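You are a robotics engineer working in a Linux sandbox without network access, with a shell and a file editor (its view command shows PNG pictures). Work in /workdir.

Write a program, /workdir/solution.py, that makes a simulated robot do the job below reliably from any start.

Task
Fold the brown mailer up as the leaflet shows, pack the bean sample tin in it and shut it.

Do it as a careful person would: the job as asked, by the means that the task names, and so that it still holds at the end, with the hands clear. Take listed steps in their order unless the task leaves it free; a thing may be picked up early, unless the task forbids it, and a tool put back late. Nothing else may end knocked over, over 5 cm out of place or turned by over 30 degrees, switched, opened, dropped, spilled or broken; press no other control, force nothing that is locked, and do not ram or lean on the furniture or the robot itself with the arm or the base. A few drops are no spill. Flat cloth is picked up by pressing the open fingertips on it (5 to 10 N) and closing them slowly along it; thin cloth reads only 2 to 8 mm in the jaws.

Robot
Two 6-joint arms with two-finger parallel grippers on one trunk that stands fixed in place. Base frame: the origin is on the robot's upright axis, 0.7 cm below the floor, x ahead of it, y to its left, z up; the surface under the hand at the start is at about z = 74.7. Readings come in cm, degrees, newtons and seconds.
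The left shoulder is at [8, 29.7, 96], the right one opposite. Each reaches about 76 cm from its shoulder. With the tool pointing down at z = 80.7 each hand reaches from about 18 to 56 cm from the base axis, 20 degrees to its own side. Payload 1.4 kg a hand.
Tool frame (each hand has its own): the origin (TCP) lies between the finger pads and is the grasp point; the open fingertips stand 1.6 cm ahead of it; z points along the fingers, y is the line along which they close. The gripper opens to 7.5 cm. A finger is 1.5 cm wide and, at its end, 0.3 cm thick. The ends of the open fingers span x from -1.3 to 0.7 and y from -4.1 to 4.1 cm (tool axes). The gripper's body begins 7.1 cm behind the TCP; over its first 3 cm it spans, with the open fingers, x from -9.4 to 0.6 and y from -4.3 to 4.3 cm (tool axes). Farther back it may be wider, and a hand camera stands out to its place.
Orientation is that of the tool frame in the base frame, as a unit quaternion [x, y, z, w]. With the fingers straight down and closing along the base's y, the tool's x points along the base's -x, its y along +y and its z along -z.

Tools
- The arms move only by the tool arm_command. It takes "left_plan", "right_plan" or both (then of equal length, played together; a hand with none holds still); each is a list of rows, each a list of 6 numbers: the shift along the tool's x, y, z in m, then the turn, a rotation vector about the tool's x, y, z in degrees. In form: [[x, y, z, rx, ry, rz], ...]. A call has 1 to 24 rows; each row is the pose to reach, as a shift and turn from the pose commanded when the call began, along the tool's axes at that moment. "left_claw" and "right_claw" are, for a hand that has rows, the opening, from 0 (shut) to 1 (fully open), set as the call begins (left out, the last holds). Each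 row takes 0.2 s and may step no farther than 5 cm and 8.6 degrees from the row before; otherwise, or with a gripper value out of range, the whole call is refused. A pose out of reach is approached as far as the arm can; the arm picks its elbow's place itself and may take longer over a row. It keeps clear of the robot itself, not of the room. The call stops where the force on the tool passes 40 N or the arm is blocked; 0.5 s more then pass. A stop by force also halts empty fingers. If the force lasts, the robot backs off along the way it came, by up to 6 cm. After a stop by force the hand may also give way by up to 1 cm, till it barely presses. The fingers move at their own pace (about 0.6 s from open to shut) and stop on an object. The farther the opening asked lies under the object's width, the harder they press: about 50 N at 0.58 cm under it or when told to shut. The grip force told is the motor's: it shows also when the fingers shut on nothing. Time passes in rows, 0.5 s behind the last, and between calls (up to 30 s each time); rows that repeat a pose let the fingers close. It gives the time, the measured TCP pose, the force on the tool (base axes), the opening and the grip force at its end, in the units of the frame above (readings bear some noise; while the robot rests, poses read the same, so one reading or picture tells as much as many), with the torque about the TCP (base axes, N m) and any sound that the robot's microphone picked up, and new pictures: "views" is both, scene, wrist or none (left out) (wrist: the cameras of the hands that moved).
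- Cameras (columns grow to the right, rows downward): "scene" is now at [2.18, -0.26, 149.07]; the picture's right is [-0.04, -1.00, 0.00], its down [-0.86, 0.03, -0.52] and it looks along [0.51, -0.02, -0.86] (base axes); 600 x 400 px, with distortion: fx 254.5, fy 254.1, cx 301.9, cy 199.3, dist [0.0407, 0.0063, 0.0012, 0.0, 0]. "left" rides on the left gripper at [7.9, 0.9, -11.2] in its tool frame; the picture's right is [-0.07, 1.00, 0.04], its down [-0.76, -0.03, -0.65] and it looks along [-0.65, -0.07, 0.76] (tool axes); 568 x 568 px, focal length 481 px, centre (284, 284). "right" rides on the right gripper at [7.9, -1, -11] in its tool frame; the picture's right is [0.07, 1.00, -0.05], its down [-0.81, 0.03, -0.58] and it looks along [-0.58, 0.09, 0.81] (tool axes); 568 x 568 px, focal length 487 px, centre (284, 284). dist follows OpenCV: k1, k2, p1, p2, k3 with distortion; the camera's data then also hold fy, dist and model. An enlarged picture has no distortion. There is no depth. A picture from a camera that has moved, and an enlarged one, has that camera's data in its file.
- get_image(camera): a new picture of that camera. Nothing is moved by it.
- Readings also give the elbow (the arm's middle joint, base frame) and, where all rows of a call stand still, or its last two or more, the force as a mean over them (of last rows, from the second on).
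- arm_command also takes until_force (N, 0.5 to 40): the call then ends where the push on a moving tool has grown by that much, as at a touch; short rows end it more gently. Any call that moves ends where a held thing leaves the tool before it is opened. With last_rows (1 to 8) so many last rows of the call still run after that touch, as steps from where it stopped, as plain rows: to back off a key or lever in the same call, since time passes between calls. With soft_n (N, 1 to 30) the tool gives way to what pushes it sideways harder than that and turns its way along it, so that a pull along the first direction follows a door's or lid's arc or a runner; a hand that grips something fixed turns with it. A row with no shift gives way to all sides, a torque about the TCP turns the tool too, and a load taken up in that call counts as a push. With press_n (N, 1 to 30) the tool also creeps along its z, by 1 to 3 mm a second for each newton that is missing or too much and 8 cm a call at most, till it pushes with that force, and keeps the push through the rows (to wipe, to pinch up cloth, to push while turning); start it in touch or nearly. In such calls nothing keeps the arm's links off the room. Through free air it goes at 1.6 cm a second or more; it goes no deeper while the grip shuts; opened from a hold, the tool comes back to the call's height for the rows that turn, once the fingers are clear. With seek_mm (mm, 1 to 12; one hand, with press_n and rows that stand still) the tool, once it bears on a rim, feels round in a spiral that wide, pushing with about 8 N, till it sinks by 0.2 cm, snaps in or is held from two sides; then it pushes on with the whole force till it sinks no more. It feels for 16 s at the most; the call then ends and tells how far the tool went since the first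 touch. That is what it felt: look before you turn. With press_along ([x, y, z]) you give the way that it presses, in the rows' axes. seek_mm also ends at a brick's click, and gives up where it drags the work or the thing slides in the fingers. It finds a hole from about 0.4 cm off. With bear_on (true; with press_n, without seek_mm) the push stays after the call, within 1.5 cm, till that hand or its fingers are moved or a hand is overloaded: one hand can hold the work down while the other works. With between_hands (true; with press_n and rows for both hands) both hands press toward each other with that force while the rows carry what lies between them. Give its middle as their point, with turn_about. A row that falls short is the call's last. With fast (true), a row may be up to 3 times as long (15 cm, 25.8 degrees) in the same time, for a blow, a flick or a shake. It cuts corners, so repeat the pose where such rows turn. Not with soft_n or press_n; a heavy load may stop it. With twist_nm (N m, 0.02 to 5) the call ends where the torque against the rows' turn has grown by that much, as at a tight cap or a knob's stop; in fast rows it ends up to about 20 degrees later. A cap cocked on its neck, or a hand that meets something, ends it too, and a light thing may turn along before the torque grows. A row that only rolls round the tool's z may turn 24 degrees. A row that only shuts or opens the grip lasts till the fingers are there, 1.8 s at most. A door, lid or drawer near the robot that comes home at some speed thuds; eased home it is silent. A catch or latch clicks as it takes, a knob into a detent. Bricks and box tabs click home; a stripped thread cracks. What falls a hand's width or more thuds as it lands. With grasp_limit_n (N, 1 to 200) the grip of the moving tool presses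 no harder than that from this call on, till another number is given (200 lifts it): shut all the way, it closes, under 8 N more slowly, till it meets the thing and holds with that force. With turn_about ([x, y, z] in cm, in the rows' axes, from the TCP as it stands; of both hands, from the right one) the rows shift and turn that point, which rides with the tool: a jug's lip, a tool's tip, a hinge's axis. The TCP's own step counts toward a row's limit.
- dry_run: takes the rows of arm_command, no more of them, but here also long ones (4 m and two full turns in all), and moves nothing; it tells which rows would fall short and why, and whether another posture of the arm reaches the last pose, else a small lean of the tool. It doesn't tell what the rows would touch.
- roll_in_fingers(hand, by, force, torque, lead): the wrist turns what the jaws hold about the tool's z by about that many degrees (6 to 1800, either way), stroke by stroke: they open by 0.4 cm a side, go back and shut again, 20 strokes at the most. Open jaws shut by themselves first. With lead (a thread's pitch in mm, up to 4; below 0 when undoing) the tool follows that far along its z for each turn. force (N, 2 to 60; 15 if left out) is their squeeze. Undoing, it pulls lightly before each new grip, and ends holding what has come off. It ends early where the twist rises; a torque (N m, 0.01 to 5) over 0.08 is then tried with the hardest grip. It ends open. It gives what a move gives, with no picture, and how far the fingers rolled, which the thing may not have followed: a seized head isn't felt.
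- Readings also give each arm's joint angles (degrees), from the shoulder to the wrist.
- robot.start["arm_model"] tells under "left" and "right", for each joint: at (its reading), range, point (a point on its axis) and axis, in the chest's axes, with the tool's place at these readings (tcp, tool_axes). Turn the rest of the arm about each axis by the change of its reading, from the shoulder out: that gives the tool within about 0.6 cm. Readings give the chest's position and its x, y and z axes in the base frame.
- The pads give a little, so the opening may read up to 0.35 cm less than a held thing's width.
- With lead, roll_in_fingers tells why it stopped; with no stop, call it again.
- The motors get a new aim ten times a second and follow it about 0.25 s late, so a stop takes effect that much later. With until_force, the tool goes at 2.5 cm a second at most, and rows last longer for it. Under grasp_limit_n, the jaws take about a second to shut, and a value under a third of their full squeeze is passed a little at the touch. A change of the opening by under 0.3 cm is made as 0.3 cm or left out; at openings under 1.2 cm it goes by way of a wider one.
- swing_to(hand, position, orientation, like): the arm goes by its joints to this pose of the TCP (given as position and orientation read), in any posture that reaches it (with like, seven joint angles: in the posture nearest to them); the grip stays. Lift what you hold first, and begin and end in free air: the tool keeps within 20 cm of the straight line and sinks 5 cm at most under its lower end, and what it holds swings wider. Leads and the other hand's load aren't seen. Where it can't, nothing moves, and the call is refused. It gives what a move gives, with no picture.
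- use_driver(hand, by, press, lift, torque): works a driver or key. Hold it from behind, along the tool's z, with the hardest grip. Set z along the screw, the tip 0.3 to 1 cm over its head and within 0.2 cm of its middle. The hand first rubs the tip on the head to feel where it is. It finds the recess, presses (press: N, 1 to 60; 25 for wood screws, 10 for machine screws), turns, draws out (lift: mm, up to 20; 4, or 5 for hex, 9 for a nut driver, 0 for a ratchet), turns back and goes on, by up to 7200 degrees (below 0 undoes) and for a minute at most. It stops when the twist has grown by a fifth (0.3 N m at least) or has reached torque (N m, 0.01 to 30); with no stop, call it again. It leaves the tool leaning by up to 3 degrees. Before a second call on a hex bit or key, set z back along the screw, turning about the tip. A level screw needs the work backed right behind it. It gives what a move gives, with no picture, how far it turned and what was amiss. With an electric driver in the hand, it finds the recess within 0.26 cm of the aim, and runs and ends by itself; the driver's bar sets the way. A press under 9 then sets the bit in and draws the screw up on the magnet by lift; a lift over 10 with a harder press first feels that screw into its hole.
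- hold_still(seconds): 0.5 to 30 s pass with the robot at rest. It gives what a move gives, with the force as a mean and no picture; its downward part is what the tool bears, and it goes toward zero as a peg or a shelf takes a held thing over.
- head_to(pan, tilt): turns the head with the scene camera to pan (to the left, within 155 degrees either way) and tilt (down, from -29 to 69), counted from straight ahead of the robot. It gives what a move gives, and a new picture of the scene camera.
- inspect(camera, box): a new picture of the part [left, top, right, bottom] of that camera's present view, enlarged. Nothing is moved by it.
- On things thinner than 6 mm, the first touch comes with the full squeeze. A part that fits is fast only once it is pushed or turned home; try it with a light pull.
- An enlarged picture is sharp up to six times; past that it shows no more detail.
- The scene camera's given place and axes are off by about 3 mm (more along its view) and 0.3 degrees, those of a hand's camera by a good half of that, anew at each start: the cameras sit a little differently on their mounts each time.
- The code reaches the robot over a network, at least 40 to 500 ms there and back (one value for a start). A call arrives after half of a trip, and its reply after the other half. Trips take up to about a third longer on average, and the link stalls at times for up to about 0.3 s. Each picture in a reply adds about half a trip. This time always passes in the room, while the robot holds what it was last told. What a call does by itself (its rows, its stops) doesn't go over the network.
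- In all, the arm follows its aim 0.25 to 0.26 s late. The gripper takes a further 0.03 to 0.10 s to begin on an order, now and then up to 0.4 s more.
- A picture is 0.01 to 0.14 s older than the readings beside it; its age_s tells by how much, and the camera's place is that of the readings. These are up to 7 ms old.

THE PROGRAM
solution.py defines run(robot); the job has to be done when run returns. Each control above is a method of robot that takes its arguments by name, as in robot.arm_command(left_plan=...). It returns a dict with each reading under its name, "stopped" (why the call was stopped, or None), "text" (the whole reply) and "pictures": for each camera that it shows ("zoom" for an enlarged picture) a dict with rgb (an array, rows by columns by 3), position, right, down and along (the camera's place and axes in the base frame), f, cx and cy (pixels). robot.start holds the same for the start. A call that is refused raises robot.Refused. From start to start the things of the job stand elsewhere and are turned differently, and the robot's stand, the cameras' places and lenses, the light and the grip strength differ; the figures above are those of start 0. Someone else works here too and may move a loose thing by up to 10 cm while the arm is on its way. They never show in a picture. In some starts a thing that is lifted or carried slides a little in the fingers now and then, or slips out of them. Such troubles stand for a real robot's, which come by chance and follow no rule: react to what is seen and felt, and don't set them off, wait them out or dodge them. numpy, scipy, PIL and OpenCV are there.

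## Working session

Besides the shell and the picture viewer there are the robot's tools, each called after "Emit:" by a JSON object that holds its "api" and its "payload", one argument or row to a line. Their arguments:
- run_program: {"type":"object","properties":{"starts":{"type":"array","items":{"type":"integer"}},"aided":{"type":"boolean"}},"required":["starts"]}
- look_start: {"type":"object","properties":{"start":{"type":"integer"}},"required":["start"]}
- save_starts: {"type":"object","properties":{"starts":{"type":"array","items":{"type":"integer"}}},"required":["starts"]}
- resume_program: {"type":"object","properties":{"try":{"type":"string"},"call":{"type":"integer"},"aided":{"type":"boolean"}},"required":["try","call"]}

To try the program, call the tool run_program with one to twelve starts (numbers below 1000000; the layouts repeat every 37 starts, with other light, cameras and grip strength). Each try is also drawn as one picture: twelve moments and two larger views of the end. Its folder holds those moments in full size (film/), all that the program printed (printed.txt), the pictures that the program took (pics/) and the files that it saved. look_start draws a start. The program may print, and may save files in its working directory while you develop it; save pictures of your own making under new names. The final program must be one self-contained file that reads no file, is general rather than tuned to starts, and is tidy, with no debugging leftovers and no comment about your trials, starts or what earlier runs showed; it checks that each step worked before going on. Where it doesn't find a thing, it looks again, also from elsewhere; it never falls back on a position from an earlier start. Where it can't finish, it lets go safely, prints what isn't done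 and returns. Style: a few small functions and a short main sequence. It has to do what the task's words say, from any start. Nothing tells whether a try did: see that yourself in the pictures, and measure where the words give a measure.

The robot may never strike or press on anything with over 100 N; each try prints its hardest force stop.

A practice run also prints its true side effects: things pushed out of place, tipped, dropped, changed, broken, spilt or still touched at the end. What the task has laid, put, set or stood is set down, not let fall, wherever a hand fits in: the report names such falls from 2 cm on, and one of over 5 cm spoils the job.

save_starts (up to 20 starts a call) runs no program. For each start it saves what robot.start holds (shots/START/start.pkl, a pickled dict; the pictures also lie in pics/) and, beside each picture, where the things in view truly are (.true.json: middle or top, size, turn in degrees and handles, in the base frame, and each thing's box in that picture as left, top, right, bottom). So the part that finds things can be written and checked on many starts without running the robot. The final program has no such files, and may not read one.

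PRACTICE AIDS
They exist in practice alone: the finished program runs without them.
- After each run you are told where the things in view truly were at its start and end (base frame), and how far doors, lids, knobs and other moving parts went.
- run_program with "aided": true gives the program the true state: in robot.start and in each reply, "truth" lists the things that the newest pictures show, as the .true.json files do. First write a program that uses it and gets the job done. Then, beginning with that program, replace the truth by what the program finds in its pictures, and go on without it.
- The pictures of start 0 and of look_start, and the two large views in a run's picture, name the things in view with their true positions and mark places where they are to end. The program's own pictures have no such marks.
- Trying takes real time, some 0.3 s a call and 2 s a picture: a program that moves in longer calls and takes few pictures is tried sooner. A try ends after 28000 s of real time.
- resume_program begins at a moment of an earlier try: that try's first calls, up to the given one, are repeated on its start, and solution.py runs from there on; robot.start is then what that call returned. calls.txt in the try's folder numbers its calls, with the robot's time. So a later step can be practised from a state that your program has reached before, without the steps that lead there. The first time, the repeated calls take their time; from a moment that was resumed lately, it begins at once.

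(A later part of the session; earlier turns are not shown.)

```bash
cd /workdir && cat m1_geom.py m2_motion.py m3_model.py
```

```text
"""Fold the brown mailer as its leaflet shows, pack the bean sample tin and shut it.

Lengths are in cm, angles in degrees, forces in N. A hand's position is that of its fingertips.
The mailer's own axes: U to its right, V towards its lid, Z up, from the table under its middle.
"""
from collections import namedtuple
from itertools import product

import cv2
import numpy as np
from scipy.ndimage import map_coordinates
from scipy.optimize import least_squares
from scipy.spatial import ConvexHull
from scipy.spatial.distance import cdist
from scipy.spatial.transform import Rotation

U, V, Z = np.eye(3)
NIL = np.zeros(3)
Pose = namedtuple('Pose', 'p R force', defaults=[NIL])


class Failed(Exception):
    """A step could not be done."""


# ---------------------------------------------------------------- geometry

def sin(a):
    return np.sin(np.radians(a))


def cos(a):
    return np.cos(np.radians(a))


def atan(y, x):
    return np.degrees(np.arctan2(y, x))


def norm(v):
    return np.linalg.norm(v, axis=-1)


def unit(v):
    return np.asarray(v, float) / norm(v)[..., None]


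def turn(vector):
    return cv2.Rodrigues(np.radians(np.asarray(vector, float)))[0]


def turn_of(R):
    return Rotation.from_matrix(R).as_rotvec(degrees=True)


def axes(z, x):
    """The orientation with this z axis whose x axis is nearest to x."""
    z = unit(z)
    y = unit(np.cross(z, x))
    return np.column_stack([np.cross(y, z), y, z])


def between(a, b, count):
    """So many even steps from pose a to pose b, without a itself."""
    swing = turn_of(a.R.T @ b.R)
    return [Pose(a.p + k * (b.p - a.p), a.R @ turn(k * swing), a.force + k * (b.force - a.force))
            for k in np.arange(1, count + 1) / count]


def step_count(a, b, shift, angle):
    return int(max(norm(b.p - a.p) / shift, norm(turn_of(a.R.T @ b.R)) / angle, norm(b.force - a.force) / 4)) + 1


# ---------------------------------------------------------------- the arms

UPPER_ARM, FOREARM, WRIST, ELBOW_BEND = 26.4, 25.22, 7.39, 14.1
TOOL = np.array([4.4, 0, 18.4])
TCP_TO_TIP = 1.6
MOUNT_FRONT, MOUNT_TOP, MOUNT_SHADOW = 15.5, 89.3, 22
JOINT_LOW = np.array([-148, -88, 2, -88, 2, -118])
JOINT_HIGH = np.array([173, 118, 175, 88, 178, 118])


def shoulder(side):
    return np.array([6, 30 * side, 96.])


def inverse(side, p, R):
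    """Joint angles for a pose, and how far they are from the nearest limit."""
    d = p - R @ TOOL - shoulder(side)
    heading = atan(d[1], d[0])
    out, across, _ = turn(heading * Z).T
    pitch = atan(R[:, 2] @ out, R[2, 2]) % 360
    yaw = np.degrees(np.arcsin(np.clip(R[:, 2] @ across, -1, 1)))
    r, h = d @ out - 2 - WRIST * sin(pitch), d[2] - WRIST * cos(pitch)
    fold = (r * r + h * h - UPPER_ARM ** 2 - FOREARM ** 2) / (2 * UPPER_ARM * FOREARM)
    elbow = np.degrees(np.arccos(np.clip(fold, -1, 1)))
    lift = atan(r, h) - atan(FOREARM * sin(elbow), UPPER_ARM + FOREARM * cos(elbow))
    x = cos(pitch) * out - sin(pitch) * Z
    q = np.array([-side * heading, lift, elbow + ELBOW_BEND, pitch - lift - elbow - ELBOW_BEND,
                  90 + side * yaw, side * atan(x @ R[:, 1], x @ R[:, 0])])
    return q, min(*(q - JOINT_LOW), *(JOINT_HIGH - q), 5 * (UPPER_ARM + FOREARM - np.hypot(r, h)))


def forward(side, q):
    """Position and orientation at these joint angles, with the joints' places and axes."""
    out, across, _ = turn(-side * q[0] * Z).T
    pitch = q[1:4].sum()
    slopes = np.array([90, q[1], q[1] + q[2] - ELBOW_BEND, pitch, pitch + 90])[:, None]
    links = sin(slopes) * out + cos(slopes) * Z
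    places = shoulder(side) + np.cumsum([NIL, *links[:4] * [[2], [UPPER_ARM], [FOREARM], [WRIST]], NIL], 0)
    R = np.column_stack([links[4], across, links[3]]) @ turn(side * (90 - q[4]) * U) @ turn(-side * q[5] * Z)
    return (places[-1] + R @ TOOL, R, places,
            np.array([-side * Z, across, across, across, -side * links[4], -side * R[:, 2]]))


def hand_balls(gap):
    """Balls (x, y, z, radius) that make up a gripper and its camera, in the hand's axes."""
    finger = [(0, .15, .5, .5), (0, .3, 1.5, .6), (-1.3, .3, 1.5, .6), *((x, .45, 3, .75) for x in (-.1, -1.5, -2.8)),
              *((x, 1, 5, 1.1) for x in (-.5, -2.5, -4.6)), *((x, 1.4, 7, 1.5) for x in (-.8, -3.2, -5.6, -8))]
    return np.array([(x, s * (gap / 2 + y), -back, r) for s in (1, -1) for x, y, back, r in finger]
                    + [(x, y, -9.1, 1.9) for x in (-1, -4.4, -7.8) for y in (-3, 0, 3)]
                    + [(-4.4, 0, -back, 3.1) for back in (12, 15, 18.4)]
                    + [(1, 0, -13.5, 1.3), (4, 0, -13.5, 1.3), (7.9, 0, -12.7, 2.5)])


SHUT_HAND = hand_balls(0)


def arm_balls(side, q, gap):
    p, R, places, spins = forward(side, q)
    hand = SHUT_HAND.copy()
    hand[:28, 1] += np.sign(hand[:28, 1]) * gap / 2
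    hand[:, :3] = p + hand[:, :3] @ R.T
    limb = [*np.linspace(places[2], places[3], 6), places[4] + 5.5 * side * spins[4]]
    return np.vstack([hand, np.column_stack([limb, [6.5, 5, 4.5, 4.5, 4.5, 4.5, 3.8]])])


def ball_gap(some, others):
    return (cdist(some[:, :3], others[:, :3]) - some[:, 3:] - others[:, 3]).min(initial=99)



def mount_gap(balls):
    x, _, z, r = balls.T
    return min(np.hypot(np.maximum(x - MOUNT_FRONT, 0), np.maximum(z - MOUNT_TOP, 0)) - r) - 1.5

STIFFNESS = np.radians([80, 80, 80, 10, 10, 10]) * 100
FRICTION = np.array([.42, 1.65, 1.0, 1.4, 1.1, 1.0])
PLAY, FLEX = np.array([.16, .1, 0, .15, .22, .33]), .06
USUAL_ERRORS = -.45 * np.isin(np.arange(24), (8, 9))
ERROR_SPREAD = np.repeat([2.5, 2.5, .3, .3, .6, .2, .15, .2], 3)
MID_JOINTS = np.array([25, 35, 75, 65, 90, 0])


class Arm:
    """One soft arm: where it truly is, and what to command so that it gets to a pose."""

    def __init__(self, name, side, reading):
        self.name, self.side = name, side
        self.errors, self.friction, self.sag = USUAL_ERRORS, FRICTION, np.zeros(6)
        self.take(reading)
        self.command = self.read
        self.goal = self.pose()

    def take(self, reading):
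        R = Rotation.from_quat(reading[self.name + '_orientation']).as_matrix()
        self.read = Pose(reading[self.name + '_position'] + TCP_TO_TIP * R[:, 2], R)
        self.gap = reading[self.name + '_finger_gap']
        self.q = inverse(self.side, *self.read[:2])[0]

    def dead_band(self, q):
        return self.friction * [1, np.clip(.6 + .65 * sin(q[1]), .5, 1.3), 1, 1, 1, 1]

    def lag(self):
        return inverse(self.side, *self.command[:2])[0] - self.q + self.sag

    def link_angles(self):
        free = np.clip(self.lag(), -FRICTION, FRICTION)
        return self.q - PLAY * free / FRICTION - FLEX * (self.lag() - free)

    def corrected(self, q, errors):
        """The true pose at these angles; errors are joint zeros, joint gains, the shoulder's shift and tilt."""
        p, R = forward(self.side, q + errors[:6] + errors[6:12] * (q - MID_JOINTS) / 50)[:2]
        tilt = turn(errors[15:18])
        return Pose(tilt @ (p - shoulder(self.side)) + shoulder(self.side) + errors[12:15], tilt @ R)

    def pose(self):
        return self.corrected(self.link_angles(), self.errors)

    def angles_for(self, pose):
        back, root = turn(-self.errors[15:18]), shoulder(self.side)
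        q, margin = inverse(self.side, back @ (pose.p - self.errors[12:15] - root) + root, back @ pose.R)
        return q - self.errors[:6] - self.errors[6:12] * (q - MID_JOINTS) / 50, margin

    def balls(self, pose, gap=None):
        return arm_balls(self.side, inverse(self.side, *pose[:2])[0], self.gap if gap is None else gap)

    def learn_friction(self, rests):
        """Fit each joint's friction and sag to how far it trailed its command at these rests."""
        bands = np.array([self.dead_band(q) * np.sign(lag) * (abs(lag) > .4 * self.dead_band(q)) for q, lag in rests])
        lags = np.array([lag for _, lag in rests]) * (bands != 0)
        terms = [np.column_stack([band, band != 0]) for band in bands.T]
        scale, bias = np.transpose([np.linalg.solve(A.T @ A + np.eye(2), A.T @ extra)
                                    for A, extra in zip(terms, (lags - bands).T)])
        self.friction, self.sag = self.friction * (1 + scale), self.sag - bias

    def strain(self, q, force):
        p, _, places, spins = forward(self.side, q)
        return np.cross(spins, p - places) @ force / STIFFNESS

    def commands(self, path):
        """Poses to command along a path: each joint leads by its friction and by the force wanted."""
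        last, way, found = None, np.zeros(6), []
        for pose in path:
            q = self.angles_for(pose)[0]
            strain = self.strain(q, pose.force)
            q = q + FLEX * strain
            way, last = way if last is None else np.clip(.7 * way + (q - last) / .08, -1, 1), q
            lead = way * self.dead_band(q) + strain
            found.append(Pose(*forward(self.side, q + lead + PLAY * np.clip(lead / FRICTION, -1, 1) - self.sag)[:2],
                              pose.force))
        return found

    def rows(self, commands):
        p, R, _ = self.command
        return [[*((R.T @ (c.p - TCP_TO_TIP * c.R[:, 2] - p) + TCP_TO_TIP * Z) / 100).tolist(),
                 *turn_of(R.T @ c.R).tolist()] for c in commands]


class Rig:
    """The robot with both arms."""

    def __init__(self, robot):
        self.robot = robot
        self.arms = self.left, self.right = Arm('left', 1, robot.start), Arm('right', -1, robot.start)
        self.reply = robot.start

    def take(self, reply):
        self.reply = reply
        for arm in self.arms:
            arm.take(reply)
        return reply

    def move(self, ways, step=2.5, gap=None, **options):
        """Lead each arm of ways through its poses, in step with the other. False if they were stopped."""
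        paths = {arm: [arm.goal if arm.goal.force.any() else arm.pose()] for arm in ways}
        for k in range(max(map(len, ways.values()))):
            goals = {arm: way[min(k, len(way) - 1)] for arm, way in ways.items()}
            count = max(step_count(paths[arm][-1], goals[arm], step, 2 + 1.5 * step) for arm in ways)
            for arm in ways:
                paths[arm] += between(paths[arm][-1], goals[arm], count)
                arm.goal = goals[arm]
        for path in paths.values():
            path.insert(-1, between(*path[-2:], 4)[2])
        commands = {arm: [arm.command] for arm in ways}
        for poses in zip(*(arm.commands(paths[arm])[1:] for arm in ways)):
            count = max(step_count(commands[arm][-1], pose, 4.6, 8.4) for arm, pose in zip(ways, poses))
            for arm, pose in zip(ways, poses):
                commands[arm] += between(commands[arm][-1], pose, count)
        if gap is not None:
            options[next(iter(ways)).name + '_claw'] = min(1., gap / 7.5)
        total = max(map(len, commands.values()))
        return all(self.send({arm: commands[arm][k:k + 24] for arm in ways}, options) for k in range(1, total, 24))

    def send(self, commands, options):
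        plans = {arm.name + '_plan': arm.rows(poses) for arm, poses in commands.items()}
        reply = self.take(self.robot.arm_command(**plans, **options))
        done = not reply['stopped'] and 'out of reach' not in reply['text']
        for arm, poses in commands.items():
            arm.command = poses[-1] if done else arm.read
        return done

    def swing(self, arm, pose):
        """Go to a pose in free air by the joints; after it the commanded pose is known for sure."""
        self.take(self.robot.swing_to(hand=arm.name, position=(pose.p - TCP_TO_TIP * pose.R[:, 2]).tolist(),
                                      orientation=Rotation.from_matrix(pose.R).as_quat().tolist()))
        arm.command, arm.goal = pose, arm.pose()


# ---------------------------------------------------------------- the mailer

TABLE_GUESS = 74.2
TIN, LABEL = (12.5, 5.5, 3.4), (4.4, 7.5)
CARD = .3
HALF_WIDTH, HALF_DEPTH, WALL = 10.85, 6.65, 6.25
Panel = namedtuple('Panel', 'parent hinge out corners')


def make_panels():
    """Each panel of the flat blank: its parent, a point of its crease, the way it extends, its corners."""
    def both(half):
        return half + [(-u, v) for u, v in half[::-1]]

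    ear = [(10.5, 6.95), (16.3, 6.95), (16.65, 7.3), (16.65, 11.15), (14.2, 12.48), (10.5, 12.73)]
    table = {
        'base': (None, NIL, NIL, both([(10.85, -6.65), (10.85, 6.65)])),
        'front': ('base', 6.65, -V, both([(.4, -11.93), (.85, -12.28), (1.05, -12.9), (10.5, -12.9), (10.5, -6.65)])),
        'back': ('base', 6.65, V, both([(10.5, 6.65), (10.5, 12.9)])),
        'lid': ('back', 12.9, V, both([(9.7, 12.9), (9.7, 25.85)])),
        'tuck': ('lid', 25.85, V, both([(9.25, 25.85), (9.25, 29.3), (9.08, 30.2), (8.58, 30.93), (7.85, 31.43),
                                        (6.95, 31.6)]))}
    for side, s in (('right ', 1), ('left ', -1)):
        for name, (parent, crease, corners) in {
            'outer': ('base', 10.85, [(10.85, -6.65), (11.3, -6.8), (17.1, -6.8), (17.1, 6.8), (11.3, 6.8),
                                      (10.85, 6.65)]),
            'top': (side + 'outer', 17.1, [(17.1, -6.4), (17.8, -6.4), (17.8, 6.4), (17.1, 6.4)]),
            'inner': (side + 'top', 17.8, [(u, v) for v, u in both([(6.4, 17.8), (6.08, 23.85), (4.75, 23.85),
                                                                    (4.5, 24.15), (2.45, 24.15), (2.2, 23.85)])]),
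            'back ear': ('back', 10.5, ear),
            'front ear': ('front', 10.5, [(u, -v) for u, v in ear]),
            'wing': ('lid', 9.7, [(9.7, 13.2), (10.6, 13.36), (11.5, 13.85), (12.4, 14.62), (13.3, 15.72),
                                  (14.2, 17.1), (15.05, 18.7), (15.05, 23.35), (9.7, 25.25)])}.items():
            table[side + name] = (parent, crease, s * U, [(s * u, v) for u, v in corners])
    return {name: Panel(parent, crease * out + CARD / 2 * Z, out, np.array([(u, v, CARD / 2) for u, v in corners]))
            for name, (parent, crease, out, corners) in table.items()}


def cover(panel):
    """Points spread over a panel and along its rim."""
    corners = panel.corners
    rim = np.vstack([np.linspace(a, b, int(norm(b - a)) + 1, endpoint=False)
                     for a, b in zip(corners, np.roll(corners, -1, 0))])
    inside = [(u, v, CARD / 2) for u, v in product(np.arange(-24, 32, 1.2), repeat=2)
              if cv2.pointPolygonTest(np.float32(corners[:, :2]), (u, v), True) > .5]
    return np.array([*rim, *inside])


PANELS = make_panels()
RIMS = {name: ConvexHull(panel.corners[:, :2]).equations for name, panel in PANELS.items()}
COVER = {name: cover(panel) for name, panel in PANELS.items()}


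def family(name):
    """A panel and all that hangs on it."""
    return [name] + [kin for child in PANELS if PANELS[child].parent == name for kin in family(child)]


class Mailer:
    """Where the mailer lies (x, y, the table's z, yaw) and how far each crease is folded."""

    def __init__(self, place, folds=None):
        self.place, self.folds = np.array(place, float), dict(folds or dict.fromkeys(PANELS, 0.))

    def world(self, points):
        return self.place[:3] + points @ turn(self.place[3] * Z).T

    def local(self, points):
        return (points - self.place[:3]) @ turn(self.place[3] * Z)

    def hand(self, pose):
        R = turn(self.place[3] * Z)
        return Pose(self.world(pose.p), R @ pose.R, R @ pose.force)

    def folded(self, name, points):
        """Where points of a panel of the flat blank are now, in the mailer's axes."""
        while name != 'base':
            panel = PANELS[name]
            points = panel.hinge + (points - panel.hinge) @ turn(self.folds[name] * np.cross(panel.out, Z)).T
            name = panel.parent
        return points

    def bent(self, name, angle):
        return Mailer(self.place, {**self.folds, name: angle})

    def ways(self, name):
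        """The way a panel extends now, and the way it goes when it is folded further."""
        root, out, up = self.folded(name, np.array([NIL, PANELS[name].out, Z]))
        return out - root, up - root

    def angle_of(self, name, point):
        """How far a panel would have to be folded to pass through this point."""
        out, up = self.bent(name, 0).ways(name)
        arm = point - self.folded(name, PANELS[name].hinge)
        return (atan(arm @ up, arm @ out) + 90) % 360 - 90

    def swept(self, name, top):
        return np.vstack([self.bent(name, angle).balls(family(name)) for angle in np.arange(top, self.folds[name], -12)])

    def balls(self, names=PANELS):
        points = np.vstack([self.folded(name, COVER[name]) for name in names])
        points = self.world(points[points[:, 2] > CARD])
        return np.column_stack([points, np.full(len(points), CARD)])
```

```bash
cd /workdir && cat m6_skills.py m7_steps.py xd.py x4.py x3.py
```

```text
# ---------------------------------------------------------------- handling card

def tip(point, z, x=-V, force=NIL):
    return Pose(np.array(point, float), axes(z, x), np.array(force, float))


def slant(right, front=0):
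    """The way the fingers point when the hand leans so far to the right and to the front."""
    return unit([-sin(right) * cos(front), sin(front), -cos(right) * cos(front)])


def shifted(pose, by, force=NIL):
    return Pose(pose.p + by, pose.R, np.array(force, float))


def reach(bench, arm, pose, gap=0):
    bench.travel(arm, bench.mailer.hand(pose), gap)


def bracing(grip, pose):
    """The holding hand's pose that takes up half of the other hand's sideways push."""
    return grip._replace(force=grip.force - .55 * pose.force * (U + V))


def stroke(bench, arm, poses, step=1., **options):
    """Lead a hand through poses that are given in the mailer's axes."""
    ways = {arm: poses}
    if bench.grip is not None:
        ways[bench.other(arm)] = [bracing(bench.grip, pose) for pose in poses]
    if not bench.move({arm: list(map(bench.mailer.hand, way)) for arm, way in ways.items()}, step, **options):
        raise Failed(f'the {arm.name} hand was stopped')


def withdraw(bench, arm, *shifts):
    """Stop pushing, and go by these shifts along the mailer's axes."""
    now = Pose(bench.mailer.local(arm.pose().p), turn(-bench.mailer.place[3] * Z) @ arm.pose().R)
    stroke(bench, arm, [shifted(now, by) for by in np.cumsum([NIL, *shifts], 0)], 1.5)


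def first_good(options, ease):
    """The first of these options whose ease reaches 1, or else the best one."""
    tried = []
    for option in options:
        tried.append((ease(option), option))
        if tried[-1][0] >= 1:
            break
    return max(tried, key=lambda pair: pair[0])[1]


def hold(bench, arm, spots, way, swept, force=22):
    """Press the card down at one of these spots, clear of the other hand's way."""
    other, hand = bench.other(arm), bench.mailer.hand
    hardest = max(way, key=lambda pose: norm(pose.force[:2]))
    way = list(map(hand, way))
    passing = np.vstack([other.balls(pose) for pose in (way + other.commands(way))[::2]]) + [0, 0, 0, 1]
    things = np.vstack([bench.things(), swept, passing])

    def ease(grip):
        commands = arm.commands([hand(grip), hand(bracing(grip, hardest))])
        margin = min(arm.angles_for(hand(grip))[1], *(inverse(arm.side, *c[:2])[1] for c in commands)) / 4 - 1
        if margin < 0 or max(norm(c.p - hand(grip).p) for c in commands) > 13.5:
            return -9
        balls = np.vstack([arm.balls(c) for c in commands])
        room = min(1, margin, bench.room(arm, hand(grip), things, True), ball_gap(balls, passing), mount_gap(balls))
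        return room - 4 * (1 + grip.force[2] / force)
    grip = first_good((tip((*spot, CARD), slant(-arm.side * right, front), turn(roll * Z) @ -V, -force * share * Z)
                       for share, spot, right, front, roll in
                       product((1, .8, .65), spots, (15, 30, 45), (10, 25, -10), (0, 30, -30, 60, -60, 90, -90))), ease)
    print('  hold', grip.p[:2], grip.R[:, 2], grip.R[:, 0], grip.force[2], round(ease(grip), 1))
    if ball_gap(arm.balls(hand(grip)), other.balls(other.pose())) < 5:
        bench.park(other)
    reach(bench, arm, shifted(grip, 2.5 * Z))
    stroke(bench, arm, [shifted(grip, NIL), grip])
    bench.grip = grip


def let_go(bench, arm):
    bench.grip = None
    withdraw(bench, arm, 3 * Z)


Edge = namedtuple('Edge', 'panel spot R push bend')


def prying(mailer, edge, angle, extra=0):
    bend = edge.bend * min(1, angle / 18) + extra
    return pushing(mailer, edge.panel, angle, (*edge.spot, 0), edge.R, bend, edge.push)


def pry(bench, arm, edge, top):
    """Butt the fingertips against a panel's free edge and carry it up by friction. Gives the angle reached."""
    mailer, out = bench.mailer, PANELS[edge.panel].out
    start = prying(mailer, edge, 0)
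    reach(bench, arm, shifted(start, 1.8 * out + 3 * Z))
    stroke(bench, arm, [shifted(start, off * out, -down * Z - inward * out) for off, down, inward in
                        ((1.2, 0, 0), (1.2, 4, 0), (.1, 4, 7), (.1, 8, 3), (.1, 6, edge.push), (0, 0, edge.push))], .7)
    reached, extra = -9, 1
    while extra < 8:
        finger = mailer.local(arm.pose().p)
        angle = mailer.angle_of(edge.panel, finger)
        miss = (finger - prying(mailer, edge, angle).p) @ out
        print('%.0f(%.1f)' % (angle, miss), end=' ')
        if abs(miss) > 1.5:
            break
        reached, extra = angle, extra + .7 * (angle < reached + 2)
        if reached > top:
            break
        stroke(bench, arm, [prying(mailer, edge, max(angle, 0) + 6, extra)], .3)
    withdraw(bench, arm, (3 + 6 * (1 - cos(min(reached, 90)))) * out)
    note(bench, 'pried')
    return reached


def levering(state, edge, depth=1.6):
    """The pose with the fingertips under a panel's lifted edge, and from upright on against its outer face."""
    rim, (along, up) = state.folded(edge.panel, np.array([*edge.spot, 0])), state.ways(edge.panel)
    down = edge.R[:, 2] - max(0, edge.R[:, 2] @ up) * up
    point = rim + np.clip(rim[2] - .2, .5, depth) * unit(down) - .3 * up
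    return Pose(point, edge.R, edge.bend * up - edge.push * along)


def get_under(bench, arm, edge):
    """Bring the fingertips under a panel's lifted edge."""
    out, start = PANELS[edge.panel].out, levering(bench.mailer, edge)
    start = shifted(start, (max(.4, start.p[2] - .5) - start.p[2]) * Z)
    reach(bench, arm, shifted(start, 2.2 * out + 2 * Z))
    stroke(bench, arm, [shifted(start, 1.5 * out), shifted(start, NIL, -3 * out)], .7)
    note(bench, 'under', arm)


def pushing(mailer, name, angle, point, R, force, inward=0):
    """The pose that pushes on this point of a panel when that is folded so far."""
    mailer = mailer.bent(name, angle)
    along, up = mailer.ways(name)
    return Pose(mailer.folded(name, np.array(point, float)), R, force * up - inward * along)


def touching(mailer, name, spot, R, force=0):
    """The pose at which the shut fingers, with their tips over this spot, just touch a panel's outer face."""
    frame = mailer.folded(name, np.array([(*spot, 0), NIL, U, V, Z]))
    point, ways = frame[0], frame[2:] - frame[1]
    balls = SHUT_HAND[:, :3] @ (ways @ R).T + (*spot, 0)
    aside = (balls[:, :2] @ RIMS[name][:, :2].T + RIMS[name][:, 2]).max(1, initial=0)
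    over = aside < SHUT_HAND[:, 3]
    off = max(balls[over, 2] + np.sqrt(SHUT_HAND[over, 3] ** 2 - aside[over] ** 2))
    return Pose(point - off * ways[2], R, force * ways[2]), off


def cheapest_path(costs, steps):
    """One choice from each row of costs, such that they are least together with the steps between them."""
    total, links = costs[0], []
    for row in costs[1:]:
        links.append((total + steps).argmin(1))
        total = (total + steps).min(1) + row
    path = [total.argmin()]
    for link in links[::-1]:
        path.insert(0, link[path[0]])
    return path


def plan_fold(bench, arm, name, spot, states, forces):
    """Poses that push on a spot of a panel through these states of the mailer, with the hand clear of all else."""
    hands = np.array([axes(slant(-arm.side * out, front), -V + Z) @ turn(roll * Z) for out, front, roll in
                      product(range(-15, 61, 15), range(-15, 61, 15), range(-120, 121, 20))])

    def cost(state, R, things):
        pose, off = touching(state, name, spot, R)
        margin = arm.angles_for(state.hand(pose))[1]
        if margin < 6 or off > 4 or pose.p[2] < .2:
            return 99
        return off + max(0, 18 - margin) / 5 + 2 * max(0, 2 - bench.room(arm, state.hand(pose), things, True))
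    costs = []
    for state in states:
        things = np.vstack([bench.fence, bench.tin_balls(), state.balls(set(PANELS) - {name})])
        costs.append([cost(state, R, things) for R in hands])
    path = cheapest_path(np.array(costs), 4 * (3 - np.einsum('aij,bij->ab', hands, hands)))
    print('  plan', name, np.array([row[k] for row, k in zip(costs, path)]), [(k // 78 * 15 - 15, k // 13 % 6 * 15 - 15, k % 13 * 20 - 120) for k in map(int, path[::len(path) // 2 - 1 or 1])])
    return [touching(state, name, spot, hands[k], force)[0] for state, k, force in zip(states, path, forces)]


def plan_sweep(bench, arm, name, spot, top, force, by=None):
    rest = bench.mailer.folds[name]
    angles = np.linspace(rest - 15, top, int((top - rest) / 14) + 3)
    return plan_fold(bench, arm, by or name, spot, [bench.mailer.bent(name, a) for a in angles],
                     force * np.clip((angles - rest) / 15, 0, 1))


def sweep(bench, arm, name, way, top):
    """Push a panel along this way, let it spring back, and draw the fingers off it."""
    reach(bench, arm, shifted(way[0], -4 * way[0].R[:, 2]))
    stroke(bench, arm, way)
    if top > 100:
        press_home(bench, arm, way[-1])
    rest = bench.mailer.folds[name]
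    note(bench, 'top', arm)
    back = way[int((len(way) - 1) * max(0, settled(top) - rest) / (top - rest + 15)):]
    stroke(bench, arm, [shifted(pose, NIL) for pose in back[::-1]] + [shifted(back[0], -4 * back[0].R[:, 2])], 1.5)
    bench.mailer.folds[name] = settled(top)
    note(bench, 'swept')


def press_home(bench, arm, pose):
    """Push harder till the fingers have got to this pose."""
    for _ in range(4):
        short = (pose.p - bench.mailer.local(arm.pose().p)) @ unit(pose.force)
        print('  short %.2f' % short, end='')
        if short < .15:
            break
        pose = pose._replace(force=pose.force + unit(pose.force) * min(short, 1) * (1.2 + 2 * unit(pose.force)[2] ** 2))
        stroke(bench, arm, [pose])


def drag(bench, place, spots):
    """Press both hands on the card and slide it to a new place."""
    start = bench.mailer.place
    grips = {arm: axes(turn(-90 * Z) @ slant(-20 * arm.side, 15), -U) for arm in bench.arms}
    stages = [Mailer(p) for p in np.linspace(start, place, int(abs(place[3] - start[3]) / 6) + 2)]
    ways = {arm: [Pose(m.world(np.array(spots[arm], float)), grips[arm], -12 * Z) for m in stages] for arm in bench.arms}
    for arm, way in ways.items():
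        bench.travel(arm, shifted(way[0], 3 * Z), 0)
        way[1:] = [b._replace(force=b.force + 5 * unit(b.p - a.p)) for a, b in zip(way, way[1:])]
    bench.move({arm: [shifted(way[0], NIL), *way, shifted(way[-1], NIL), shifted(way[-1], 3 * Z)]
                for arm, way in ways.items()}, 1.)
    bench.mailer.place = np.array(place, float)

# ---------------------------------------------------------------- the leaflet's steps

def settled(angle):
    """Where a crease comes to rest after it was folded so far."""
    return .58 * (angle - 14)


def wedge(bench, arm, way):
    """Slide the leaning fingers under a lifted flap as far as its root, and lift what it hangs on."""
    reach(bench, arm, shifted(way[0], 2 * Z - 9.5 * U))
    stroke(bench, arm, [shifted(way[0], -8.5 * U, -Z), shifted(way[0], -5 * U, 3 * U - Z), shifted(way[0], NIL, 4 * U - Z)], .7)
    note(bench, 'under', arm)
    stroke(bench, arm, [shifted(pose, NIL, pose.force + (1 + .4 * pose.force[2]) * U) for pose in way])
    note(bench, 'lifted', arm)


def raise_front(bench):
    left, right = bench.arms
    ear = Edge('left front ear', (-16.65, -9.3), axes(slant(0, 5), -V), 7, 1.5)
    lift = [pushing(bench.mailer, 'front', a, (-9, -11.3, -min(.5, a / 20)), turn(-a * U) @ axes(slant(-54, 3), -V),
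                    7 * min(1, a / 14)) for a in range(0, 51, 5)]

    def lever(angle):
        lean = slant(np.interp(angle, [60, 100], [-20, -30]), np.interp(angle, [30, 80], [16, 0]))
        return Edge('front', (-5, -12.9), axes(lean, -U), 6, np.interp(angle, [50, 90], [5.5, 6.5]))

    def way():
        return [levering(bench.mailer, lever(a), a) for a in np.linspace(bench.mailer.folds['front'], 155, 29)]
    hold(bench, right, product((4, 6), (2, 4)), lift + way(), bench.mailer.swept("front", 160), 24)
    pry(bench, left, ear, 35)
    wedge(bench, left, lift)
    stroke(bench, left, [shifted(lift[3], NIL), shifted(lift[3], -9 * U)])
    bench.mailer.folds['front'] = settled(50)
    note(bench, 'out')
    get_under(bench, left, lever(0))
    over = way()
    stroke(bench, left, over[:6])
    note(bench, '45', left)
    stroke(bench, left, over[6:16])
    note(bench, '90', left)
    stroke(bench, left, over[16:])
    press_home(bench, left, over[-1])
    note(bench, '155', left)
    stroke(bench, left, [shifted(pose, NIL) for pose in over[:8:-2]] + [shifted(over[8], 3 * Z - V)])
    bench.mailer.folds['front'] = settled(155)
    let_go(bench, right)
    note(bench, 'released')


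def lid_way(mailer, angles, radius):
    return [pushing(mailer, 'back', a, [-8, HALF_DEPTH + radius, np.interp(a, [0, 10, 120, 160], [0, -.6, -.6, -.1])],
                    axes(slant(np.interp(a, [90, 160], [-55, -35]), np.interp(a, [30, 90, 160], [24, 18, 5])), -V),
                    33 / radius * np.clip((a - mailer.folds['back']) / 15, 0, 1), np.interp(a, [70, 100, 150], [0, 14 / radius, 0])) for a in angles]


def lift_lid(bench):
    left, right = bench.arms
    edge = Edge('left wing', (-15.05, 20), axes(slant(0, 28), -V), 10, 3.3)
    hold(bench, right, [(6, 17), (12, 19)], [prying(bench.mailer, edge, a) for a in range(0, 60, 10)],
         bench.mailer.swept('left wing', 45), 20)
    bench.mailer.folds['left wing'] = settled(min(90, pry(bench, left, edge, 30)))
    let_go(bench, right)
    note(bench, 'released')
    way = lid_way(bench.mailer, range(0, 96, 5), 11)
    hold(bench, right, product((2, 4), (0, 1, -1)), way, bench.mailer.swept('back', 98), 21)
    wedge(bench, left, way)
    stroke(bench, left, [shifted(pose, NIL) for pose in way[:6:-1]] + [shifted(way[7], -10 * U)], 2)
    bench.mailer.folds['back'] = settled(95)
    let_go(bench, right)
    note(bench, 'released')


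def raise_back(bench):
    left, right = bench.arms
    way = lid_way(bench.mailer, np.linspace(bench.mailer.folds['back'] - 12, 155, 23), 14)
    hold(bench, right, [(16, 0), (18, 0), (20, 0)], way, bench.mailer.swept('back', 160), 26)
    reach(bench, left, shifted(way[0], -3 * U))
    stroke(bench, left, way, 1.5)
    press_home(bench, left, way[-1])
    note(bench, '155', left)
    stroke(bench, left, [shifted(pose, NIL) for pose in way[:3:-1]] + [shifted(way[4], -10 * U)], 2)
    bench.mailer.folds['back'] = settled(155)
    let_go(bench, right)
    note(bench, 'released')


def fold_ears(bench, arm):
    s, other = -arm.side, bench.other(arm)
    ears = {f'{arm.name} {wall} ear': (14.4 * s, v) for wall, v in (('front', -10.3), ('back', 10.3))}
    ways = {name: plan_sweep(bench, arm, name, spot, 135, 2.3) for name, spot in ears.items()}
    hold(bench, other, product((-4 * s, -7 * s), (0, -2, -4)), sum(ways.values(), []), np.zeros((0, 4)), 18)
    for name, way in ways.items():
        sweep(bench, arm, name, way, 135)
    let_go(bench, other)


def front_grip(arm, angle):
    R = turn((90 - angle) * U)
    return Pose(R @ [-6 * arm.side, 0, 3] - HALF_DEPTH * V, R @ axes(slant(-30 * arm.side), -arm.side * U), -16 * Z)


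def pinch_front(bench, arm):
    """Hold the front wall upright, and the mailer down by it."""
    s, other, rest = -arm.side, bench.other(arm), bench.mailer.folds['front']
    grip = tip((6 * s, -HALF_DEPTH, 2.8), slant(30 * s), s * U)
    start = shifted(grip, min(0, 1.1 - WALL * cos(rest)) * V)
    way = [shifted(start, -4 * grip.R[:, 2]), start, shifted(grip, NIL, 5 * V)]
    hold(bench, other, product((-5 * s, -7 * s), (0, 2)), way, bench.mailer.swept('front', 90), 20)
    reach(bench, arm, way[0], 4)
    stroke(bench, arm, way[1:])
    stroke(bench, arm, [grip] * 6, gap=0, grasp_limit_n=200)
    bench.mailer.folds['front'] = 90
    let_go(bench, other)
    stroke(bench, arm, [shifted(grip, NIL, -16 * Z)])
    bench.grip = shifted(grip, NIL, -16 * Z)
    note(bench, 'pinched', arm)


def nudge_back(bench):
    way = plan_sweep(bench, bench.right, 'back', (7.5, 28), 90, .3, 'tuck')
    sweep(bench, bench.right, 'back', way, 90)
    bench.mailer.folds['back'] = 82


def raise_side(bench, arm):
    s, mailer = -arm.side, bench.mailer
    outer, _, inner = family(arm.name + ' outer')

    def edge(lean, push, bend):
        return Edge(inner, (23.85 * s, -1.5), axes(slant(lean * s, 25), -V), push, bend)
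    flap = mailer.folds[inner] = settled(pry(bench, arm, edge(0, 8.5, 3), 58) - 8)
    bench.grip = front_grip(bench.other(arm), 64)
    get_under(bench, arm, edge(38, 0, 0))
    way = [levering(mailer.bent(outer, wall).bent(inner, flap + min(wall, 20)),
                    edge(38, max(0, 3.5 - wall / 15), 1.6 + wall / 70))
           for wall in range(0, 91, 6)]
    stroke(bench, arm, way)
    note(bench, 'top', arm)
    stroke(bench, arm, [shifted(pose, NIL) for pose in way[:5:-2]] + [shifted(way[6], 4 * s * U + Z)], 1.5)
    mailer.folds[outer] = 47
    note(bench, 'raised')


def straddling(mailer, arm, wall, flap, lean, gap, force):
    """The pose with the inner finger on the inner wall and the outer finger beyond the outer wall."""
    s, (outer, top, inner) = -arm.side, family(arm.name + ' outer')
    state = mailer.bent(outer, wall).bent(top, max(8, flap - 100)).bent(inner, min(flap - 8, 100))
    finger = state.folded(inner, np.array([22 * s, -.5, -.1]))
    return tip(finger + gap / 2 * (s * cos(lean) * U - sin(lean) * Z), slant(lean * s, 27), -V,
               np.interp(wall, [40, 90], [0, 2.6]) * state.ways(inner)[1] - force * s * U)


def roll_side(bench, arm):
    rest, _, flap = (bench.mailer.folds[name] for name in family(arm.name + ' outer'))
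    way = [straddling(bench.mailer, arm, wall, np.interp(wall, [rest, 90], [flap, 55]), wall / 2, 7.4, 0) for wall in np.linspace(rest - 8, 90, 12)]
    reach(bench, arm, shifted(way[0], -2 * arm.side * U), 7.4)
    stroke(bench, arm, way)
    bench.grip = front_grip(bench.other(arm), 92)
    for flap, lean, gap, force in ((55, 45, 7.4, 0), (62, 42, 5.4, 2), (75, 38, 5.6, 2), (90, 30, 5.2, 2), (105, 22, 4.8, 2), (120, 15, 4.3, 2),
                                   (135, 8, 3.7, 3), (150, 0, 2.9, 4)):
        stroke(bench, arm, [straddling(bench.mailer, arm, 90, flap, lean, gap, force)], .5, gap=gap)
        note(bench, str(flap), arm)
    pose = tip((-10.5 * arm.side, -.5, 2), slant(0, 27))
    stroke(bench, arm, [shifted(pose, NIL, 3 * arm.side * U)] * 6, gap=0, grasp_limit_n=30)
    note(bench, 'shut %.2f' % arm.gap, arm)
    stroke(bench, arm, [pose] * 3 + [shifted(pose, -7 * pose.R[:, 2])], gap=3)
    bench.mailer.folds.update(dict.fromkeys(family(arm.name + ' outer'), 90))
    note(bench, 'off')

# ---- dev helpers
import pickle, time, os
np.set_printoptions(precision=1, suppress=True, linewidth=200)
_take = Rig.take
def take(self, reply):
    for l in reply['text'].split('\n'):
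        if not l.startswith(('t:', 'left_', 'right_', 'chest', 'head', 'stops so')) and 'joints allow' not in l and 'pics/' not in l: print('  >>', l[:130])
    return _take(self, reply)
Rig.take = take
class Count:
    def __init__(s, robot, n=0): s.r, s.n, s.start, s.Refused = robot, n, robot.start, robot.Refused
    def __getattr__(s, k):
        def f(**kw):
            r = getattr(s.r, k)(**kw); s.n += 1; return r
        return f
def short(n): return n.replace('brown mailer', '').replace(' wall', '').replace('lid wing', 'wing').replace(' flap', '').strip()
def true_place(truth):
    T = {short(t['name']): t for t in truth}; m = T.get('')
    if m is None: return None
    A = [(0, 0)]; B = [m['centre'][:2]]
    for n in ('front', 'back', 'left outer', 'right outer'):
        if n in T: A += [PANELS[n].hinge[:2]]; B += [T[n]['pivot'][:2]]
    A = np.array(A) @ [1, 1j]; B = np.array(B) @ [1, 1j]
    a = np.angle(((B - B.mean()) * np.conj(A - A.mean())).sum() + 10 * np.exp(1j * np.radians(m['yaw']))); o = B.mean() - A.mean() * np.exp(1j * a)
    return np.array([o.real, o.imag, m['centre'][2], np.degrees(a), m['tilt']])
SHOTS = []
USE_TRUTH = True
def note(b, tag='', arm=None):
    pic = b.look_close(b.mailer.world(4 * V + 5 * Z), 240); T = b.seen.get('truth')
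    if T is None: return
    p = true_place(T); o = ''
    if not hasattr(b, 'bias'): b.bias = b.mailer.place - p[:4]; b.tf = dict(b.mailer.folds)
    if arm: o += '%s tip %s err %s m%d ' % (arm.name[0], b.mailer.local(arm.pose().p), b.mailer.local(arm.pose().p) - b.mailer.local(arm.goal.p), arm.angles_for(arm.goal)[1])
    if p is not None:
        d = p[:4] + b.bias - b.mailer.place
        if norm(d[:3]) > .2 or abs(d[3]) > .8 or p[4]: o += 'MOVED %s tilt %d ' % (d, p[4])
        if USE_TRUTH:
            g = None if b.grip is None else b.mailer.hand(b.grip)
            b.mailer.place += d * [1, 1, 0, 1]
            if g is not None: b.grip = b.grip._replace(p=b.mailer.local(g.p))
    for t in T:
        n = short(t['name'])
        if 'now' in t:
            if abs(t['now'] - b.tf[n]) > 1.5: o += '%s=%.0f ' % (n.replace('left ', 'L').replace('right ', 'R'), t['now'])
            b.tf[n] = t['now']
            if USE_TRUTH: b.mailer.folds[n] = t['now']
    print(b.robot.n, tag, o)
    SHOTS.append((tag, pic, None if p is None else p[:4] + b.bias, dict(b.tf), np.vstack([a.balls(a.pose()) for a in b.arms])))
def save(b, name):
    r = b.robot; b.robot = None; st = dict(b.__dict__); st['arms'] = [a.__dict__ for a in b.arms]; st['mailer'] = b.mailer.__dict__; del st['left'], st['right']
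    pickle.dump((r.n, st), open(name + '.ck', 'wb')) if False else open(name + '.ck', 'wb').write(pickle.dumps((r.n, plain(st)))); b.robot = r; print('CHECKPOINT', name, r.n)
def plain(x):
    if isinstance(x, Pose): return ('POSE', *x)
    if isinstance(x, dict): return {k: plain(v) for k, v in x.items()}
    if isinstance(x, list): return [plain(v) for v in x]
    return x
def restore(robot, path):
    n, st = pickle.load(open('/workdir/runs/' + path + '.ck', 'rb')); b = Bench(Count(robot, n))
    for a, d in zip(b.arms, st.pop('arms')): a.__dict__.update({k: Pose(*v[1:]) if isinstance(v, tuple) else v for k, v in d.items()})
    b.mailer.__dict__.update(st.pop('mailer')); del st['robot']; b.__dict__.update(st)
    if b.grip is not None: b.grip = Pose(*b.grip[1:])
    return b
def run(robot):
    try: main(robot)
    except Exception as e:
        import traceback; print('EXC', repr(e), [(f.name, f.lineno) for f in traceback.extract_tb(e.__traceback__)][1:])
    pickle.dump(SHOTS, open('shots.pkl', 'wb')); pickle.dump(LOG, open('log.pkl', 'wb'))
_send = Rig.send
def send(self, commands, options):
    n = max(map(len, commands.values())); P = [commands.get(a, [a.command] * n) for a in self.arms]
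    g = [ball_gap(self.left.balls(l), self.right.balls(r)) for l, r in zip(*P)]; k = int(np.argmin(g))
    if g[k] < 1:
        A, B = self.left.balls(P[0][k]), self.right.balls(P[1][k]); G = cdist(A[:, :3], B[:, :3]) - A[:, 3:] - B[:, 3]
        print('  ARMS %.1f' % g[k], *np.unravel_index(G.argmin(), G.shape))
    for a in commands:
        q, m = min((inverse(a.side, *c[:2]) for c in commands[a]), key=lambda t: t[1])
        if m < 1: print('  LIMIT', a.name, q)
    ok = _send(self, commands, options)
    for a in commands: LOG.append((a.side, ok, a.q, inverse(a.side, *commands[a][-1][:2])[0], commands[a][-1].force, self.reply[a.name + '_ft_force'], self.reply[a.name + '_torque'], a.pose().p - a.goal.p))
    return ok
LOG = []
Rig.send = send
def main(robot):
    b=restore(robot,'037_start3/ears');L,R=b.arms;note(b)
    pinch_front(b,L);raise_side(b,R);nudge_back(b);save(b,'raised');roll_side(b,R);save(b,'right')
def main(robot):
    b=restore(robot,'013_start3/dragged');note(b);L,R=b.arms
    raise_front(b);save(b,'front');lift_lid(b);save(b,'lid');raise_back(b);b.park(*b.arms);note(b,'parked');save(b,'back')
```

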